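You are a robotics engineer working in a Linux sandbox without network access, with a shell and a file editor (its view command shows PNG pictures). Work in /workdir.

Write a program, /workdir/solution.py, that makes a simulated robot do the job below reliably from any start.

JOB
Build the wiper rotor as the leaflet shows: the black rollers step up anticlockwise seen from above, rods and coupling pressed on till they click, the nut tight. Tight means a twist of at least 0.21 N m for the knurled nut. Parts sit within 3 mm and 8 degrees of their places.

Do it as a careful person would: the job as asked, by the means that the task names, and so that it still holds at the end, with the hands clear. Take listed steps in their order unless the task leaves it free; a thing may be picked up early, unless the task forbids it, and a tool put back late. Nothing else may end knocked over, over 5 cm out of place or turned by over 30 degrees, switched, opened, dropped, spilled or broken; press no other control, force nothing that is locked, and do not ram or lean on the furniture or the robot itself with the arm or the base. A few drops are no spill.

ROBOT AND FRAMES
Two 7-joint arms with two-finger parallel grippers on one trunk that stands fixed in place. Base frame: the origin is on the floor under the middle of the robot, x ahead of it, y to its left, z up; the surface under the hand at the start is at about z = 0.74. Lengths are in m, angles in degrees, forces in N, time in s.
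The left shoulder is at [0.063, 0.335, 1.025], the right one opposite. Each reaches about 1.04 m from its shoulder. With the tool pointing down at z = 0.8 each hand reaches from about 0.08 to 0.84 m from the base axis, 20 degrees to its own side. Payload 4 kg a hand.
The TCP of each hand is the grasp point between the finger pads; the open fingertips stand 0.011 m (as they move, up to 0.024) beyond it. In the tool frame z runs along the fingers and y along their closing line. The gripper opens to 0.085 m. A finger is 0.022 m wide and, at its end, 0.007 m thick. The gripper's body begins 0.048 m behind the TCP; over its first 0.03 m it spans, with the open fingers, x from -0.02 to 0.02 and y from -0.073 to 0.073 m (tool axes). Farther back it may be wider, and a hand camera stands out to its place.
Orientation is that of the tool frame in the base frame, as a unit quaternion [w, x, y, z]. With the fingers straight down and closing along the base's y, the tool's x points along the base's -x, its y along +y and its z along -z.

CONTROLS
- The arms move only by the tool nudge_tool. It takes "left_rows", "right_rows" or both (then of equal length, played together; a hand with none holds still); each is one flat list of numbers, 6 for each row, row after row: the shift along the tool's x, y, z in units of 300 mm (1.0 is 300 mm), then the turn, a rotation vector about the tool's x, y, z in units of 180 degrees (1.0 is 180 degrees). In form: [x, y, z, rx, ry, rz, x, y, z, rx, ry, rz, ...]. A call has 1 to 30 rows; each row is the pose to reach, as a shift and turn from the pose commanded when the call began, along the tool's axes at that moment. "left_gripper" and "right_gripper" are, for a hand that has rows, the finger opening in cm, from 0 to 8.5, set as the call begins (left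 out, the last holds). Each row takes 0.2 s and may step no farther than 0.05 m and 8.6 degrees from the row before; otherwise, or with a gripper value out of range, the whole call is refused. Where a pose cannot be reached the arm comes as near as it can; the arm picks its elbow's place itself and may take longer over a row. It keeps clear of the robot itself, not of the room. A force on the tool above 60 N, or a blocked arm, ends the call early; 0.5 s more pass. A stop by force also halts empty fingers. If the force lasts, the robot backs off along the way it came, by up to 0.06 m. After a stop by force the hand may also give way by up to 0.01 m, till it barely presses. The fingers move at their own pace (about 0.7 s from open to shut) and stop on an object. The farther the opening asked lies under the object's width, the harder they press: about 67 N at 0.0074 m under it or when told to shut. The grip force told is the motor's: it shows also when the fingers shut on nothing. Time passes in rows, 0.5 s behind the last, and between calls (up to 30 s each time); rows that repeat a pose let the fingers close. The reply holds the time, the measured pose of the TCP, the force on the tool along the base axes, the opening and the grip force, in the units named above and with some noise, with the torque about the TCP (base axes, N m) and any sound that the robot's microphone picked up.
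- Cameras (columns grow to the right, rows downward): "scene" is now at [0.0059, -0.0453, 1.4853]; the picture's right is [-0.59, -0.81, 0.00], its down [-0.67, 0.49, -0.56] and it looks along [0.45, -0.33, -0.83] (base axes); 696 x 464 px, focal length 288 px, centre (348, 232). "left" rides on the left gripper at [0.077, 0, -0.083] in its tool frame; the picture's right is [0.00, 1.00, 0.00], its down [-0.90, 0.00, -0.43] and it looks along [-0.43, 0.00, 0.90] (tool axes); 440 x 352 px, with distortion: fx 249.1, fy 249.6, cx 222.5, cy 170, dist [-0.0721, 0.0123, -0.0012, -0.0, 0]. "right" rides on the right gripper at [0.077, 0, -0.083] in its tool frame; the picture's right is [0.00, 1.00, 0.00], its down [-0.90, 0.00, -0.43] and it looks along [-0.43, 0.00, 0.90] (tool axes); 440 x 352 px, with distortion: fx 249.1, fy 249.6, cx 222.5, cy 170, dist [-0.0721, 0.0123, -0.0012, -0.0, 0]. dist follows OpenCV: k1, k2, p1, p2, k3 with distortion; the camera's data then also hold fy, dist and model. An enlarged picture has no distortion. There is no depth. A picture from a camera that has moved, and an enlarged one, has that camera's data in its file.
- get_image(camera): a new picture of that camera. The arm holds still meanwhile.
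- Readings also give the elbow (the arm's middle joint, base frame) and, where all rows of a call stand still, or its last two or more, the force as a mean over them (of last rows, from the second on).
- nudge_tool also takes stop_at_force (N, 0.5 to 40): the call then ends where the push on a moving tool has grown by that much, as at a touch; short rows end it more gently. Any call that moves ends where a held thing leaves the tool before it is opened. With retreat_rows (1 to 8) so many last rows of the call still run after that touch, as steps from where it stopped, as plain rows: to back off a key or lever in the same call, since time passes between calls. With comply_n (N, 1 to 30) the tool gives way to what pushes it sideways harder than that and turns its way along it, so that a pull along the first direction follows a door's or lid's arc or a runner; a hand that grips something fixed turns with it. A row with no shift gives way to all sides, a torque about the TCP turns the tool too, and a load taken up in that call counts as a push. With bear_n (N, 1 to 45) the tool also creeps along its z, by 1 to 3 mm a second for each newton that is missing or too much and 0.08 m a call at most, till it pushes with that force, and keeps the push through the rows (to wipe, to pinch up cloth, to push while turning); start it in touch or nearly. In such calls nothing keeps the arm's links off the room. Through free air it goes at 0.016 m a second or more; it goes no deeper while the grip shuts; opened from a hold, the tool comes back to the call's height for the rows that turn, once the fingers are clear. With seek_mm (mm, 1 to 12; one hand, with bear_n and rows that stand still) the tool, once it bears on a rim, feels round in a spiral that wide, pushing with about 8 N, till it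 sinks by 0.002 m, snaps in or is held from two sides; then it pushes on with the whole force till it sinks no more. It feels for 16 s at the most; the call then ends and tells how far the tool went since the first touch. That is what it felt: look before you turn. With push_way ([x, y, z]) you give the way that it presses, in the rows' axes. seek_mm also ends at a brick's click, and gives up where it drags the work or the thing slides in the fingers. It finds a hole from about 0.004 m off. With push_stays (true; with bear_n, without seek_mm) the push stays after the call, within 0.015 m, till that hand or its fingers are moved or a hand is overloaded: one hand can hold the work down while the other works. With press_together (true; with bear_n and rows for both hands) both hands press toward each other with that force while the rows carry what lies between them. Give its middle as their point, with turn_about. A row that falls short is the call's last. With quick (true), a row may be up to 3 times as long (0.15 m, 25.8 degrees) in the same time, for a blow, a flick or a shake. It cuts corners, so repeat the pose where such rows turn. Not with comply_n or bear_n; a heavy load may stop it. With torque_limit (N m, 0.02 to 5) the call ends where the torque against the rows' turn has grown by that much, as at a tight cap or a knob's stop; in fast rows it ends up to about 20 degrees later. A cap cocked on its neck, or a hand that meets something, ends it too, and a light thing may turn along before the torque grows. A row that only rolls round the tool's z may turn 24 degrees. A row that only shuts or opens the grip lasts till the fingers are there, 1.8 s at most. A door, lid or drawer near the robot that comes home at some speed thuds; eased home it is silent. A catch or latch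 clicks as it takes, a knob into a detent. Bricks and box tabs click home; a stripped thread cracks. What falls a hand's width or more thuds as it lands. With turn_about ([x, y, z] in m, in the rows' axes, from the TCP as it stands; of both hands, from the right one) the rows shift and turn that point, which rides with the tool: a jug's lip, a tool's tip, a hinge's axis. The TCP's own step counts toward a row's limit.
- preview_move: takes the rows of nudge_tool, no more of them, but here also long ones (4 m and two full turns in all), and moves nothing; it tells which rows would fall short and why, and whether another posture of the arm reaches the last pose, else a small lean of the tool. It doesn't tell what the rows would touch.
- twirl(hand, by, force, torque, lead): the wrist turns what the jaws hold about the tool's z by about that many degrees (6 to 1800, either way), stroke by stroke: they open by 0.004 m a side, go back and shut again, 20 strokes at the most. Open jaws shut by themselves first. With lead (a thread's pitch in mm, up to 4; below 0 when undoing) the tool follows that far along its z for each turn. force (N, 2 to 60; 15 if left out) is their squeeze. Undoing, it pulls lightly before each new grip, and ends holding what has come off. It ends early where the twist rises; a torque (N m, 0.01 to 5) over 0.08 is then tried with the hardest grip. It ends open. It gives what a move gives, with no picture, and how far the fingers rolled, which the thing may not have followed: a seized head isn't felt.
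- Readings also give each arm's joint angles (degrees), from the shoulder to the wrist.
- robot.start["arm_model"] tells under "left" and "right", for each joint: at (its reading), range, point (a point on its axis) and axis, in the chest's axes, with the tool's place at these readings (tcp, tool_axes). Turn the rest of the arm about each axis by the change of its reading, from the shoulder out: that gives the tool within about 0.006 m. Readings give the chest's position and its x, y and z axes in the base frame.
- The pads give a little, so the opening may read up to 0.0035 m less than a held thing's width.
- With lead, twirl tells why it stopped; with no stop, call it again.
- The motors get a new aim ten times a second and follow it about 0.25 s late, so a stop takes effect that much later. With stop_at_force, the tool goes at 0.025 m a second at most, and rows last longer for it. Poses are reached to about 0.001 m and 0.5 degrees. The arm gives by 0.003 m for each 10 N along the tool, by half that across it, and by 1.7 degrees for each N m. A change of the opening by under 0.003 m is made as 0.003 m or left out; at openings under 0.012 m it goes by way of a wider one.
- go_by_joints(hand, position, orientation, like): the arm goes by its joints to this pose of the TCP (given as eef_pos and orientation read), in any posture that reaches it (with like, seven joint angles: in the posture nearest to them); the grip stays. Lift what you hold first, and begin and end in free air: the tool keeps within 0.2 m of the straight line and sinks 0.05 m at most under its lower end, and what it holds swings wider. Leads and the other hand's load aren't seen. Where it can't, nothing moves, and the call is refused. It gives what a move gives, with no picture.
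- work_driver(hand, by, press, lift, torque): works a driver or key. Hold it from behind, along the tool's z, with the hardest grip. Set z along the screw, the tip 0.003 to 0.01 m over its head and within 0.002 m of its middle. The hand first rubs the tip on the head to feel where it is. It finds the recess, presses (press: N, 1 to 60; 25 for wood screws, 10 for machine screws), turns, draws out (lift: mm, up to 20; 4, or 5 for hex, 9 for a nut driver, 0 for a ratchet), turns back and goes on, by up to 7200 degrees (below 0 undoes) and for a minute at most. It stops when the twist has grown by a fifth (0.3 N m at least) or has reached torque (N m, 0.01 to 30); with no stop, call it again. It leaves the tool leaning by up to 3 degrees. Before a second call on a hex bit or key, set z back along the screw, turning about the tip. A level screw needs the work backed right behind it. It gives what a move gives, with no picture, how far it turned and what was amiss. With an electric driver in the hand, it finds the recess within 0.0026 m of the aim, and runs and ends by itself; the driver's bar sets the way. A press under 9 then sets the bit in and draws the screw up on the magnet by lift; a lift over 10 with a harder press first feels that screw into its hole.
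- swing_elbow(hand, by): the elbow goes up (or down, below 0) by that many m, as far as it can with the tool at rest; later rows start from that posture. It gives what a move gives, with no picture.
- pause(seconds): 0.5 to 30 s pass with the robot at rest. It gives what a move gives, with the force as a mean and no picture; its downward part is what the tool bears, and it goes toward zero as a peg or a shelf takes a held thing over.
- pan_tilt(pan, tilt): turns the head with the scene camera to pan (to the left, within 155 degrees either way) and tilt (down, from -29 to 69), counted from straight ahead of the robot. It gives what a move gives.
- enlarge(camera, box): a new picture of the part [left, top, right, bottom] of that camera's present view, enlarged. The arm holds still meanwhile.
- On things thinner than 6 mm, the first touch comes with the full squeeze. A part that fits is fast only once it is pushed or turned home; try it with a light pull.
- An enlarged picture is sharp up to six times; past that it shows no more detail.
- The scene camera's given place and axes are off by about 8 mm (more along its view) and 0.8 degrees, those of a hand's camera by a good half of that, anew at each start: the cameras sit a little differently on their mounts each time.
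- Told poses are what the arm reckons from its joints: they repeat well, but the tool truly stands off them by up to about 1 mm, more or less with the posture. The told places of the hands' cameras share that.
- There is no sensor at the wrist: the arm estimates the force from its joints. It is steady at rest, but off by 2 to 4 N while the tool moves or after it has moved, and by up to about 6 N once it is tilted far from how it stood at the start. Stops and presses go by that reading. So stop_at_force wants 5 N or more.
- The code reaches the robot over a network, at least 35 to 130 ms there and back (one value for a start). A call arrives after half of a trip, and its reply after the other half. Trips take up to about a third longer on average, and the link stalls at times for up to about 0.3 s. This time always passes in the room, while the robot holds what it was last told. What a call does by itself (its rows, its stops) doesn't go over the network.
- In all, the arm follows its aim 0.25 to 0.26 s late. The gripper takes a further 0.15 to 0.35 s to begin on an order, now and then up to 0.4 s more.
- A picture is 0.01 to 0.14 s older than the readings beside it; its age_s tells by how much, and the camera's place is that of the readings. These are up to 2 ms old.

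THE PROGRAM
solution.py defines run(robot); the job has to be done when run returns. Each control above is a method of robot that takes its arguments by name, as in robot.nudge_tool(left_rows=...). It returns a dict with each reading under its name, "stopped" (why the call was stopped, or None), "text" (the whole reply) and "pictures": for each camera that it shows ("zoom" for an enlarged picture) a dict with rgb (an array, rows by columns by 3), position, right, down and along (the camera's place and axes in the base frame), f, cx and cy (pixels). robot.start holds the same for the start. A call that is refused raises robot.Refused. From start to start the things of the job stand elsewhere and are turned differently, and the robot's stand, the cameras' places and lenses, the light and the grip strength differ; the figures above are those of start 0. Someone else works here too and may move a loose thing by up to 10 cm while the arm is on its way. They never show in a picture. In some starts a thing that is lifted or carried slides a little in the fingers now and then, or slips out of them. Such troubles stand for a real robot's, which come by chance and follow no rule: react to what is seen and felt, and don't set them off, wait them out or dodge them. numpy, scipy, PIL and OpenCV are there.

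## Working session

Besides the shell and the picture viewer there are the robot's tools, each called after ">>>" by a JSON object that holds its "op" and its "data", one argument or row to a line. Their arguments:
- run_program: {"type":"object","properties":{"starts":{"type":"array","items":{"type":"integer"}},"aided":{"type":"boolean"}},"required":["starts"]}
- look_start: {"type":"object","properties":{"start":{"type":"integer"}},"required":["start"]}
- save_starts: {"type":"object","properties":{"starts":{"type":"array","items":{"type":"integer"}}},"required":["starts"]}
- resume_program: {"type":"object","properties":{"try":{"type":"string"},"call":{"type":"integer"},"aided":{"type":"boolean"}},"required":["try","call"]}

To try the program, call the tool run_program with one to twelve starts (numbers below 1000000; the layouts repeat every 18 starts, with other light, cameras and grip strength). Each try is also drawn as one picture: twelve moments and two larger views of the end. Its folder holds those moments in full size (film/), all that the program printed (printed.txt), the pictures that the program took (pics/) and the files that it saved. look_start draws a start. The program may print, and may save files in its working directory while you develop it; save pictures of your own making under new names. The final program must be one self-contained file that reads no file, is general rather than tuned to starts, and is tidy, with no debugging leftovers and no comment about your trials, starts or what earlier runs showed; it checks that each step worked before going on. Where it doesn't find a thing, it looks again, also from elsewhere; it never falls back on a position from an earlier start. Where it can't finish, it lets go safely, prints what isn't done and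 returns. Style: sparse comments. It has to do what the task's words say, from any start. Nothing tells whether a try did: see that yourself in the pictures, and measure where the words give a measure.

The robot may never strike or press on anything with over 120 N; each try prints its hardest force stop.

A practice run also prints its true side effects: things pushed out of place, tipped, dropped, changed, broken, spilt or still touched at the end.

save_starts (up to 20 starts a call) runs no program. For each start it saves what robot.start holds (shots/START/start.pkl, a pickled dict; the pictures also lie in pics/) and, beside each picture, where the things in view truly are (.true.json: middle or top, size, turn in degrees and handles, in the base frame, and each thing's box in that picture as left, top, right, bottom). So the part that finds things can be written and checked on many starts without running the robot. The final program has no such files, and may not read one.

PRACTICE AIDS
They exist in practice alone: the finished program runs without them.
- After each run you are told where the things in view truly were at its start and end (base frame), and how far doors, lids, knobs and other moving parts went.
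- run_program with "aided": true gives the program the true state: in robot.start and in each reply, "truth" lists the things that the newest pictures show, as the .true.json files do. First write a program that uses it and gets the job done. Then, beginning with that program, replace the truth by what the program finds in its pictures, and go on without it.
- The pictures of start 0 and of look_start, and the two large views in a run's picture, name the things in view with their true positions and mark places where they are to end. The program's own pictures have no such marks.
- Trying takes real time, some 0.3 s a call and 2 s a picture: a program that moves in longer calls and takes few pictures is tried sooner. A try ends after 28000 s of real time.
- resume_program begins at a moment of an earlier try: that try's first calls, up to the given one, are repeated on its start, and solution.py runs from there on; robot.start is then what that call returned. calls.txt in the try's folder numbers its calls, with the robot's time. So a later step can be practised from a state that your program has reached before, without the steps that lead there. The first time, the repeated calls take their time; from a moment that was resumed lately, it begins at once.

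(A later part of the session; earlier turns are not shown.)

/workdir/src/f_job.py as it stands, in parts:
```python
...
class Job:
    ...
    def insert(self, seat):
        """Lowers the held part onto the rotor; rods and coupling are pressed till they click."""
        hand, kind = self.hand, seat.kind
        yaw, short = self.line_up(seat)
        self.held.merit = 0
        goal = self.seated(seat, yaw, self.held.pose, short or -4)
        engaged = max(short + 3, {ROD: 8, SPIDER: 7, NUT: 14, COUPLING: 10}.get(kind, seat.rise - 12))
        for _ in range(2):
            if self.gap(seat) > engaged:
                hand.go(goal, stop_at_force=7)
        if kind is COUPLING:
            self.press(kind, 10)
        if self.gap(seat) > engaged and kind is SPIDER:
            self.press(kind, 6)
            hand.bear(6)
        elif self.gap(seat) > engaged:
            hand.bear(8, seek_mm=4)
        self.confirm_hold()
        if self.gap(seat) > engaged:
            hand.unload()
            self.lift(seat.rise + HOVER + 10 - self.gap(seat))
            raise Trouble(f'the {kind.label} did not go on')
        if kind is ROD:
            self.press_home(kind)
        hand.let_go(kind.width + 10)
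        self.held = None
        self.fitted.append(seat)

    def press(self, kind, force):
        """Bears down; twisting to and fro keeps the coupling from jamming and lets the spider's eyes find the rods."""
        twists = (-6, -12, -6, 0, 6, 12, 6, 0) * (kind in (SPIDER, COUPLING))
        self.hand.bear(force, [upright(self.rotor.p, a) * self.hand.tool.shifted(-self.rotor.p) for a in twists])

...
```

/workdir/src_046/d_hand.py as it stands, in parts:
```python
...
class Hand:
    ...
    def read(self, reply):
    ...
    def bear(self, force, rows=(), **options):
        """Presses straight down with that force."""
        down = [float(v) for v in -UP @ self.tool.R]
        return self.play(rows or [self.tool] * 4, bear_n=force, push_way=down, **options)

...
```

```bash
cd /workdir && cat src/d_hand.py; cat dev/skewed.py; ls runs | tail -12; tail -30 runs/047*/log.txt
```

```text
# ---------------------------------------------------------------- moving

SHOULDERS = {'right': vec(60, -330, 1025), 'left': vec(60, 330, 1025)}
UPPER_ARM, FOREARM, WRIST_TO_TCP = 420.8, 314.3, 309.5
PALM = -48.0


def tip_reach(opening):
    """How far the fingertips stand beyond the TCP."""
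    return float(np.interp(opening, [0, 26, 42, 54, 70, 85], [24, 23.2, 21.6, 19.7, 16, 11]))


def gripper_boxes(opening):
    half, tip = opening / 2, tip_reach(opening)
    boxes = [((-14, -42, -105), (14, 42, PALM)), ((-38, -38, -300), (38, 38, -104)),
             ((-57, -21, -129), (-30, 21, -87)), ((63, -17, -123), (103, 17, -86)),
             ((30, -8, -134), (70, 8, -107)), ((30, -46, -170), (86, 46, -137)), ((-65, -65, -380), (65, 65, -230))]
    finger = [((-11, half, tip - 38), (11, half + 7.5, tip)),
              ((-9, half + 7, tip - 42), (9, half + 13.5, tip - 6)),
              ((-14.5, half, tip - 47), (14.5, half + 16, tip - 38)),
              ((-14.5, half, tip - 60), (14.5, half + 37, tip - 46)),
              ((-20, min(half, 14), -90), (20, half + 15, tip - 60)),
              ((-12, 40, -98), (12, max(70, half + 40), tip - 66))]
    for (x0, y0, z0), (x1, y1, z1) in finger:
        boxes += [((x0, y0, z0), (x1, y1, z1)), ((x0, -y1, z0), (x1, -y0, z1))]
    return np.array(boxes, float)


def posture(tool):
    """With the elbow up: shoulder-to-wrist distance, the wrist's bend and its roll (joint 7)."""
    d = tool.p - WRIST_TO_TCP * tool.R[:, 2] - SHOULDERS['right']
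    span = norm(d)
    inner = np.arccos(np.clip((span ** 2 + FOREARM ** 2 - UPPER_ARM ** 2) / (2 * span * FOREARM), -1, 1))
    pitch = np.arcsin(d[2] / span) - inner
    forearm = np.cos(pitch) * heading(bearing(d)) + np.sin(pitch) * UP
    hinge = tool.R.T @ np.cross(forearm, tool.R[:, 2])
    bend = np.degrees(np.arccos(np.clip(forearm @ tool.R[:, 2], -1, 1)))
    swivel = np.degrees(np.arccos(np.clip(tool.R @ hinge @ heading(bearing(d) + 90) / (norm(hinge) + 1e-9), -1, 1)))
    return span, bend, float(np.degrees(np.arctan2(hinge[0], -hinge[1]))), swivel


class Chain:
    """The arm's joints, from the robot's own model."""

    def __init__(self, start, side):
        model, chest = start['arm_model'][side], 1000 * vec(*start['chest position'])
        self.at, self.axes = vec(*model['at']), np.array(model['axis'])
        self.points = 1000 * np.array(model['point']) + chest
        tool = Rotation.from_matrix(np.array(model['tool_axes']).T)
        self.tool = Pose(1000 * vec(*model['tcp']) + chest, tool.as_matrix())

    def forward(self, angles):
        pose, points, axes = Pose(), [], []
        for point, axis, angle in zip(self.points, self.axes, angles - self.at):
            points.append(pose(point))
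            axes.append(pose.R @ axis)
            R = turn(axis * angle)
            pose = pose * Pose(point - R @ point, R)
        return pose * self.tool, np.array(points), np.array(axes)

    def solve(self, goal):
        """Joint angles for a pose, with the elbow up."""
        angles = vec(bearing(goal.p - self.points[0]), 25, 0, 85, 0, 70, posture(goal)[2])
        free = [0, 1, 3, 4, 5, 6]
        for _ in range(40):
            tool, points, axes = self.forward(angles)
            error = np.r_[goal.p - tool.p, 300 * np.radians(turn_of(goal.R @ tool.R.T))]
            J = np.vstack([np.cross(axes, tool.p - points).T, 300 * axes.T])[:, free]
            step = np.degrees(np.linalg.solve(J.T @ J + 100 * np.eye(6), J.T @ error))
            angles[free] += step * min(1, 15 / (np.abs(step).max() + 1e-9))
            if np.abs(step).max() < 0.05:
                break
        return angles

    def swing(self, start, goal):
        """The tool's poses as all the joints turn evenly from start to goal."""
        count = 2 + int(max(np.abs(goal - start)[:6].max(), abs(goal[6] - start[6]) / 4))
        return [self.forward(angles)[0] for angles in np.linspace(start, goal, count)]


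def eased(poses, pace=1.0):
    """Rows along a path of closely spaced poses, starting and ending gently."""
    costs = [max(norm(b.p - a.p) / 45, norm(turn_of(a.R.T @ b.R)) / 7.8, 1e-6) for a, b in zip(poses, poses[1:])]
    marks = np.r_[0, np.cumsum(costs)] / pace
    count = int(np.ceil(max(1.35 * marks[-1], min(3, 8 * marks[-1]), 1)))
    speed = np.minimum(1, np.minimum(np.arange(count) + 0.8, count - np.arange(count) - 0.2) / (0.25 * count))
    rows = []
    for mark in np.cumsum(speed) / speed.sum() * marks[-1]:
        i = min(np.searchsorted(marks, mark), len(poses) - 1)
        a, b, t = poses[i - 1], poses[i], (mark - marks[i - 1]) / (marks[i] - marks[i - 1])
        rows.append(Pose(a.p + t * (b.p - a.p), a.R @ turn(t * turn_of(a.R.T @ b.R))))
    return rows


class Hand:
    def __init__(self, robot, side):
        self.robot, self.side = robot, side
        self.chain = Chain(robot.start, side)
        self.mount = MOUNT          # where on the tool the camera is told to be
        self.trim = np.zeros(6)     # how it truly sits, from there
        self.bias = np.zeros(3)     # from the told TCP to the one that goes with the camera's told place
        self.heard = ''
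        self.read(robot.start)
        self.aim = self.tool

    def read(self, reply):
        w, x, y, z = reply[self.side + '_orientation']
        self.reply = reply
        self.tool = Pose(1000 * vec(*reply[self.side + '_eef_pos']) + self.bias,
                         Rotation.from_quat([x, y, z, w]).as_matrix())
        self.opening = 1000 * reply[self.side + '_opening']
        self.gripping = self.opening > 3 and reply[self.side + '_grasp_force'] > 10
        self.force = vec(*reply[self.side + '_force'])
        self.torque = vec(*reply[self.side + '_ft_torque'])
        self.joints = vec(*reply[self.side + '_joint angles'])
        self.heard += ' '.join(line for line in reply['text'].splitlines() if line.startswith('heard'))
        return reply['stopped']

    def play(self, rows, grip=None, onward=False, **options):
        """Goes through the poses, one a row; returns why it was stopped, or None.

        With onward they count from the last row instead of from the tool, which gives way under load.
        """
        if grip is not None:
            options[self.side + '_gripper'] = float(np.clip(grip, 0, 85)) / 10
        if not onward:
            self.aim = self.tool
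        for first in range(0, len(rows), 30):
            numbers, last = [], np.zeros(3)
            for pose in rows[first:first + 30]:
                step = self.aim.inverse() * pose
                short = turn_of(step.R)
                last = min(short, short * (1 - 360 / max(norm(short), 1e-6)), key=lambda v: norm(v - last))
                numbers += [float(v) for v in np.r_[step.p / 300, last / 180]]
            stopped = self.read(self.robot.nudge_tool(**{self.side + '_rows': numbers}, **options))
            if stopped:
                return stopped
            self.aim = pose
        return None

    def go(self, goal, pace=1.0, rest=0, **options):
        return self.play(eased([self.tool, goal], pace) + [goal] * rest, **options)

    def grip(self, opening):
        return self.play([self.tool] * 2, grip=opening)

    def bear(self, force, rows=(), **options):
        """Presses straight down with that force."""
        down = [float(v) for v in -UP @ self.tool.R]
        return self.play(rows or [self.tool] * 4, bear_n=force, push_way=down, **options)

    def unload(self):
        self.bear(2, [self.tool] * 6)

    def let_go(self, opening):
        """Takes the push off first, so that the hand doesn't dive as the fingers open."""
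        if self.force[2] > 5:
            self.unload()
        self.grip(opening)

    def jump(self, goal):
        """Goes by the joints, which keeps the elbow up; rows would swing it towards the wall as the wrist rolls."""
        x, y, z, w = Rotation.from_matrix(goal.R).as_quat()
        return self.read(self.robot.go_by_joints(
            hand=self.side, position=[float(v) for v in (goal.p - self.bias) / 1000],
            orientation=[float(v) for v in (w, x, y, z)], like=[float(v) for v in self.chain.solve(goal)]))

    def raise_elbow(self, wall):
        if 1000 * self.reply[self.side + '_elbow'][1] < wall + 140:
            self.read(self.robot.swing_elbow(hand=self.side, by=0.15))

    def snap(self, box):
        reply = self.robot.enlarge(camera=self.side, box=[int(round(v)) for v in box])
        view = View(reply['pictures']['zoom'], self.trim, self.mount)
        view.reckoned = self.tool.shifted(-self.bias)
        view.boxes = np.delete(gripper_boxes(self.opening), range(1, 7), 0)
        self.bias = self.bias + view.tool.p - self.tool.p
        self.tool = view.tool
        return view

    def find_mount(self, views):
        """Tells the mount's shift, which turns with the tool, from the bias, which is small and nearly level."""
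        rows = [np.c_[view.reckoned.R, np.eye(3)] for view in views] + [np.diag([0.05, 0.05, 0.05, 0.15, 0.15, 0.6])]
        gaps = [view.told.p - view.reckoned(MOUNT.p) for view in views] + [np.zeros(6)]
        shift, self.bias = np.linalg.lstsq(np.vstack(rows), np.concatenate(gaps), rcond=None)[0].reshape(2, 3)
        self.mount = MOUNT.shifted(shift)
        self.read(self.reply)

    def look(self, points, margin=10.0):
        """An enlarged picture that holds the points, with margin round them."""
        d = (self.tool * self.mount.varied(self.trim)).local(np.atleast_2d(points))
        depth = np.maximum(d[:, 2:], 30)
        uv = d[:, :2] / depth
        uv = LENS_CENTRE + LENS_F * uv / (1 + 0.06 * np.minimum((uv ** 2).sum(1, keepdims=True), 1))
        pad = margin * LENS_F / depth
        low, high = np.clip((uv - pad).min(0), 0, FRAME), np.clip((uv + pad).max(0), 0, FRAME)
        size = vec(*FRAME) * np.clip(((high - low) / FRAME).max(), 0.2, 1)
        low = np.clip((low + high - size) / 2, 0, FRAME - size)
        return self.snap([*low, *(low + size)])


_sr=Job.see_rotor; SKEW=[7]
def _skew(self,*a):
    v,p=_sr(self,*a)
    if self.held and self.held.kind is SPIDER and SKEW: return v,p*upright((0,0,0),SKEW[0])
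    return v,p
Job.see_rotor=_skew
_in0=Job.insert
def _in1(self,seat):
    try: _in0(self,seat)
    finally: SKEW.clear()
Job.insert=_in1
043_start153
043_start159
045_start152
046_start122
046_start153
046_start154
046_start159
046_start160
046_start161
046_start162
046_start163
047_start154
play<go<travel t=1617.0 [572.7 -97.1 973.3] F [ 0.5 -0.9  1.1] w 68.5 g 0 
jump<travel<pick t=1618.4 [ 597.1 -163.8  961.5] F [-0.6 -0.1  0. ] w 68.5 g 0  [17 38  1 67  0 75 27]
jump<travel<pick t=1620.7 [ 654.6 -319.3  811.8] F [-0.5 -0.3  0.8] w 68.5 g 0  [ 1 51  0 70  0 58 -1]
play<go<travel t=1621.9 [ 653.9 -319.   798.5] F [-0.3 -0.2  1.3] w 68.5 g 0 
  [92] fit pinpoint [ 654.3 -318.7  739.9] y 0.0 d [ 0.1 -0.4 -0.1] [-0.  0.  0.] sup 0.97
play<go<pick t=1623.3 [ 654.6 -318.9  778.9] F [-0.7 -0.3  1.1] w 68.5 g 0 
play<go<pick t=1624.6 [ 654.  -318.9  760.3] F [-1.3 -1.2  2. ] w 68.5 g 0 
play<grip<pick t=1626.7 [ 654.1 -318.7  760.8] F [-1.2 -1.2  0.8] w 53.1 g 55 
play<go<lift t=1627.9 [ 653.8 -318.3  785.7] F [-0.2 -0.9 -1.4] w 53.1 g 55 
play<go<travel t=1629.6 [ 654.  -318.6  811.6] F [ 1.3 -0.6 -1.3] w 53.1 g 55 
jump<travel<carry t=1630.7 [ 646.  -298.6  811.9] F [-0.5 -0.3 -0.9] w 53.1 g 55  [ 3 50  0 72  0 57  4]
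play<go<travel t=1632.9 [ 646.6 -298.7  976.8] F [-0.9  0.  -1.3] w 53.1 g 55 
jump<travel<carry t=1634.8 [571.2 -97.  976.5] F [-0.3 -0.9 -0.8] w 53.1 g 55  [ 24  38  -1  66   0  77 -18]
  [93] fit measure_rotor [572.1 -96.9 740.1] y 77.7 d [ 0.1 -0.  -0.8] [ 0.  0. -0.] sup 0.71
  [94] fit see_held [571.2 -95.9 954.9] y -172.5 d [-0.1 -0.7 -0.2] [ 0.1 -0.   0. ] sup 0.96 0.92 0.99 0.96 0.97
play<line_up<_l t=1636.7 [572.3 -97.8 956.7] F [ 0.8  0.3 -0.4] w 53.1 g 55 
  lined [110.   0.] foot [ 0.  -0.4 52.4] grip [ 0.3 -0.7 21.2]
  gap 52.4
play<go<insert t=1639.5 [571.6 -97.9 903.4] F [-0.6  0.3  4.9] w 53.1 g 55 
  gap -0.9
  gap -0.9
  gap -0.9
  gap -0.9
play<grip<let_go t=1641.8 [571.6 -97.9 903.4] F [-0.1  0.6  0.4] w 64.3 g 0 
play<go<lift t=1643.2 [571.4 -97.7 954.7] F [-0.2 -0.1  0. ] w 64.3 g 0 
  [95] fit sighted [571.8 -97.3 882.8] y 77.7 d [-0.4  0.2 -0.3] [-0.  0.  0.] sup 0.89
PRINT The rotor is built.
play<go<lift t=1644.6 [571.4 -98.1 980.6] F [-0.2  0.6 -0.4] w 64.3 g 0 
play<go<travel t=1646.1 [571.4 -98.  980.5] F [-0.2  0.6 -0.6] w 85.1 g 0 
jump<travel<stand_back t=1647.4 [ 571.3  -97.9 1040.7] F [0.3 1.1 0.9] w 85.1 g 0  [ 24  36  -1  56   0  87 -18]
```

```bash
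cd /workdir && grep -n -A40 "lined" runs/047_start154/log.txt | head -90; grep -n "spider" runs/046_start16[23]/log.txt | head; for d in runs/046_start16[23] runs/046_start153; do grep -A22 "=== spider\|STEP spider\|^spider" $d/log.txt | tail -12; done
```

```text
89:  lined [0. 0.] foot [-0.3 -0.1 73.6] grip [-0.8 -0.7 31.7]
90-  gap 73.6
91-play<go<insert t=1073.5 [571.5 -97.3 911. ] F [-0.5 -0.2  1.5] w 28.8 g 56 3 (right hand): the force on the tool changed by as much as 
92-  gap 15.9
93-play<go<insert t=1074.6 [571.5 -97.4 911. ] F [0.3 0.3 0.2] w 28.8 g 56 2 (right hand): the force on the tool changed by as much as 
94-  gap 15.9
95-play<bear<press t=1076.8 [572.2 -97.  905.5] F [ 2.6 -1.2 -0.1] w 28.8 g 56 
96-play<bear<insert t=1078.2 [572.2 -97.  905.5] F [ 2.1 -1.8  4.4] w 28.8 g 56 
97-  gap 10.4
98-play<bear<unload t=1080.0 [572.2 -97.  905.5] F [ 3.5 -1.1  0.1] w 28.8 g 56 
99-  gap 10.4
100-play<go<lift t=1081.8 [571.4 -96.8 995.9] F [-0.5 -0.3 -2. ] w 28.8 g 56 
101-PRINT top spider the top spider did not go on
102-jump<travel<carry t=1082.8 [571.3 -96.9 986.1] F [-1.  -0.1 -1. ] w 28.8 g 55  [23 37 -2 65  1 78 36]
103-  [33] fit measure_rotor [571.5 -97.  740.8] y 77.9 d [-0.4  0.7  0.4] [-0.   0.   1.5] sup 0.78
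104-jump<travel<inspect t=1085.6 [ 676.1 -154.   987.5] F [ 0.  -0.7 -0.5] w 0.0 g 45 hand): the held thing left the tool; the commanded pose is n heard: thud [15 51 -2 38  1 91 45]
105-PRINT top spider the move was cut short
106-play<grip<trace_loss t=1087.0 [ 676.  -154.   987.4] F [ 0.  -0.7 -0.5] w 40.0 g 0 
107-play<go<travel t=1088.4 [ 676.  -154.   987.4] F [ 0.1 -0.7 -0.4] w 85.1 g 0 
108-jump<travel<survey t=1093.4 [ 319.3 -169.7 1120.3] F [-0.4  0.  -0.7] w 85.1 g 0  [ 33  -6  -2  99   4  81 -36]
109-jump<travel<survey t=1095.5 [ 470.3 -170.2 1120.6] F [ 0.4 -0.1  0.3] w 85.1 g 0  [ 23  12   0  80   3  81 -23]
110-jump<travel<survey t=1098.2 [ 619.9 -170.1 1119.9] F [-0.6 -0.2  1.6] w 85.1 g 0  [ 18  34   1  47   2  92 -16]
111-  stock True trim [ 2.2  7.3 -0.6  0.   0.1  0.2] distr(654,-319,1.0) knurl(374,-296,1.0) coupl(620,-219,1.0) top s(651,-127,0.9)
112-jump<travel<survey t=1131.2 [ 599.9   30.1 1119.9] F [-0.6 -0.7  0. ] w 85.1 g 0  [ 36  48   2  20   3 104 -34]
113-jump<travel<survey t=1134.1 [ 449.4   29.6 1120.1] F [ 0.2 -0.2  0.2] w 85.1 g 0  [ 47  26   1  60   5  88 -45]
114-jump<travel<survey t=1136.2 [ 299.7   29.  1119.8] F [0.8 0.2 0. ] w 85.1 g 0  [ 59  13  -2  78   8  84 -62]
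115-jump<travel<survey t=1140.4 [ 300.3 -330.6 1119.9] F [0.2 0.4 0.6] w 85.1 g 0  [  0 -16   0 107   0  81   1]
116-jump<travel<survey t=1142.5 [ 450.5 -330.2 1120.6] F [0.  0.7 0.4] w 85.1 g 0  [ 0  5  1 89  0 79  1]
117-jump<travel<survey t=1145.7 [ 599.2 -330.4 1119.6] F [ 0.4 -1.2  0.2] w 85.1 g 0  [ 1 26  2 60 -1 86  1]
118-  stock True trim [ 2.2  7.3 -0.6  0.   0.1  0.2] distr(654,-319,1.0) top s(651,-127,1.0) knurl(374,-297,1.0) coupl(620,-218,1.0)
119-jump<travel<examine t=1178.4 [ 703.  -108.9  958.7] F [-0.1 -0.1  0. ] w 85.1 g 0  [19 62 -1 21  1 98  0]
120-jump<travel<examine t=1182.6 [ 685.2 -169.8  958.7] F [-0.2  1.   0.5] w 85.1 g 0  [ 10  58   0  29  -9  98 -62]
121-jump<travel<examine t=1189.9 [652.  -71.6 959.2] F [-0.5 -0.5  0.9] w 85.1 g 0  [27 58 -2 29 10 98 62]
122-  [34] fit identify_spider [ 649.1 -125.9  740. ] y 23.1 d [0.4 0.3 0. ] [ 0.   0.  -0.4] sup 0.28
123-  [35] fit identify_spider [ 649.7 -124.8  740.7] y 22.4 d [ 0.2 -0.4  0.7] [ 0.   0.  -0.2] sup 0.25
124-  [36] fit identify_spider [ 651.1 -132.9  740.1] y 24.5 d [0.1 0.1 0.1] [-0.  0.  0.] sup 0.22
125-  [37] fit identify_spider [ 651.5 -126.7  759.4] y 144.3 d [ 0.2 -0.5  0.6] [-0. -0. -0.] sup 0.70
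126-  [38] fit identify_spider [ 651.5 -126.7  759.4] y 144.3 d [0.3 0.2 0.6] [-0.  -0.   0.1] sup 0.70
127-  [39] fit identify_spider [ 651.5 -126.7  759.4] y 144.3 d [-0.2 -0.1  0.6] [-0.  -0.  -0.1] sup 0.70
128-  identified 0.79 askew False
129-  examine top spider 180 [ 651.3 -127.1  750. ] 1.00 views 51 54 -> (180, array([ 651.5, -126.7,  749.4]), -65, 180)
--
265:  lined [0. 0.] foot [-0.2  0.4 72.6] grip [-0.3 -0.7 31.2]
266-  gap 72.6
267-play<go<insert t=1611.4 [572.2 -96.7 893.8] F [-1.1 -1.7  3.5] w 28.8 g 56 
268-  gap -1.4
269-  gap -1.4
270-  gap -1.4
271-  gap -1.4
272-play<grip<let_go t=1613.2 [572.2 -96.7 893.8] F [ 0.1 -1.3  0.2] w 40.3 g 0 
273-play<go<lift t=1614.8 [572.7 -96.9 960.7] F [0.5 0.3 0.2] w 40.3 g 0 
274-  [91] fit sighted [571.5 -97.  863. ] y 77.7 d [ 0.  -0.3 -1. ] [-0.  0. -0.] sup 1.00
275-== distributor dish
276-  grasp [ 654.2 -319.   740. ] [np.float64(0.8237504171341907) <<run_path>.Pose object at 0x7fe91556ab70>]
277-play<go<travel t=1617.0 [572.7 -97.1 973.3] F [ 0.5 -0.9  1.1] w 68.5 g 0 
278-jump<travel<pick t=1618.4 [ 597.1 -163.8  961.5] F [-0.6 -0.1  0. ] w 68.5 g 0  [17 38  1 67  0 75 27]
279-jump<travel<pick t=1620.7 [ 654.6 -319.3  811.8] F [-0.5 -0.3  0.8] w 68.5 g 0  [ 1 51  0 70  0 58 -1]
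280-play<go<travel t=1621.9 [ 653.9 -319.   798.5] F [-0.3 -0.2  1.3] w 68.5 g 0 
281-  [92] fit pinpoint [ 654.3 -318.7  739.9] y 0.0 d [ 0.1 -0.4 -0.1] [-0.  0.  0.] sup 0.97
282-play<go<pick t=1623.3 [ 654.6 -318.9  778.9] F [-0.7 -0.3  1.1] w 68.5 g 0 
283-play<go<pick t=1624.6 [ 654.  -318.9  760.3] F [-1.3 -1.2  2. ] w 68.5 g 0 
284-play<grip<pick t=1626.7 [ 654.1 -318.7  760.8] F [-1.2 -1.2  0.8] w 53.1 g 55 
285-play<go<lift t=1627.9 [ 653.8 -318.3  785.7] F [-0.2 -0.9 -1.4] w 53.1 g 55 
286-play<go<travel t=1629.6 [ 654.  -318.6  811.6] F [ 1.3 -0.6 -1.3] w 53.1 g 55 
287-jump<travel<carry t=1630.7 [ 646.  -298.6  811.9] F [-0.5 -0.3 -0.9] w 53.1 g 55  [ 3 50  0 72  0 57  4]
288-play<go<travel t=1632.9 [ 646.6 -298.7  976.8] F [-0.9  0.  -1.3] w 53.1 g 55 
289-jump<travel<carry t=1634.8 [571.2 -97.  976.5] F [-0.3 -0.9 -0.8] w 53.1 g 55  [ 24  38  -1  66   0  77 -18]
290-  [93] fit measure_rotor [572.1 -96.9 740.1] y 77.7 d [ 0.1 -0.  -0.8] [ 0.  0. -0.] sup 0.71
291-  [94] fit see_held [571.2 -95.9 954.9] y -172.5 d [-0.1 -0.7 -0.2] [ 0.1 -0.   0. ] sup 0.96 0.92 0.99 0.96 0.97
292-play<line_up<_l t=1636.7 [572.3 -97.8 956.7] F [ 0.8  0.3 -0.4] w 53.1 g 55 
293:  lined [110.   0.] foot [ 0.  -0.4 52.4] grip [ 0.3 -0.7 21.2]
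294-  gap 52.4
295-play<go<insert t=1639.5 [571.6 -97.9 903.4] F [-0.6  0.3  4.9] w 53.1 g 55 
296-  gap -0.9
297-  gap -0.9
298-  gap -0.9
299-  gap -0.9
300-play<grip<let_go t=1641.8 [571.6 -97.9 903.4] F [-0.1  0.6  0.4] w 64.3 g 0 
301-play<go<lift t=1643.2 [571.4 -97.7 954.7] F [-0.2 -0.1  0. ] w 64.3 g 0 
302-  [95] fit sighted [571.8 -97.3 882.8] y 77.7 d [-0.4  0.2 -0.3] [-0.  0.  0.] sup 0.89
303-PRINT The rotor is built.
304-play<go<lift t=1644.6 [571.4 -98.1 980.6] F [-0.2  0.6 -0.4] w 64.3 g 0 
305-play<go<travel t=1646.1 [571.4 -98.  980.5] F [-0.2  0.6 -0.6] w 85.1 g 0 
306-jump<travel<stand_back t=1647.4 [ 571.3  -97.9 1040.7] F [0.3 1.1 0.9] w 85.1 g 0  [ 24  36  -1  56   0  87 -18]
runs/046_start162/log.txt:509:== top spider cpu 316
runs/046_start163/log.txt:444:== top spider cpu 73
```

```bash
cd /workdir && python - <<'E'
p='src/f_job.py'; s=open(p).read()
old="""            self.press(kind, 6)
            hand.bear(6)
"""
new="""            self.press(kind, 6)
            hand.bear(14)
"""
assert s.count(old)==1
open(p,'w').write(s.replace(old,new))
E
awk 'length>120' src/*.py; cat dev/build.sh dev/mm.sh; rm -rf src_048; cp -r src src_048; dev/build.sh dev/debug.py dev/full.py; (time dev/mm.sh 13 '4 drop13') 2>&1 | tail -20
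```

```text
#!/bin/bash
cd /workdir; cat src/*.py "$@" > solution.py; python -c "import ast;ast.parse(open('solution.py').read())"
#!/bin/bash
# mm.sh "start [faults]" ... : runs the mock two at a time
export OMP_NUM_THREADS=1 OPENBLAS_NUM_THREADS=1; cd /workdir
printf '%s\n' "$@" | xargs -P2 -I{} bash -c 'python dev/mock.py {} 2>&1 | cut -c1-170 | uniq -c | tail -${N:-12}'
      1 The nut took a twist of about 0.54 N m.
      1 The rotor is built.
      1 MOCK end 13 on 19 / 19 t 828 jumps 90 calls 489 pics 157 real 223
      1 MOCK slip white roller [678. -78. 753.]
      1 white roller in layer 3 of rod A: the move was cut short
      1 The nut took a twist of about 0.29 N m.
      1 The rotor is built.
      1 MOCK end 4 on 19 / 19 t 967 jumps 115 calls 533 pics 183 real 330

real	5m31.371s
user	8m3.618s
sys	0m3.343s
```

```bash
cd /workdir && dev/build.sh && wc -l solution.py && grep -nE "open\(|pickle|truth|debug|imwrite|start ?[0-9]|run [0-9]|trial|TODO" solution.py; python -m pyflakes solution.py 2>/dev/null; sed -n 1,40p solution.py; grep -c "#" solution.py; df -h /workdir | tail -1
```

```text
2134 solution.py
"""Builds the wiper rotor with the right arm, guided by its hand camera.

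Lengths are in mm and angles in degrees; the robot's own units appear only in Hand.
"""
from copy import copy
from itertools import combinations, product

import cv2
import numpy as np
from scipy.optimize import least_squares
from scipy.spatial import cKDTree
from scipy.spatial.transform import Rotation

UP = np.array([0.0, 0.0, 1.0])
BENCH = 740.0


class Trouble(Exception):
    """A step did not work; it may be tried again."""


class GiveUp(Exception):
    """The job cannot be carried on."""


def vec(*values):
    return np.array(values, float)


def norm(v):
    return float(np.linalg.norm(v))


def price(option):
    return option[0]


def wrap(angle, period=360.0):
    return (angle + period / 2) % period - period / 2

39
/dev/vda        252G  5.5G   76G   7% /
```

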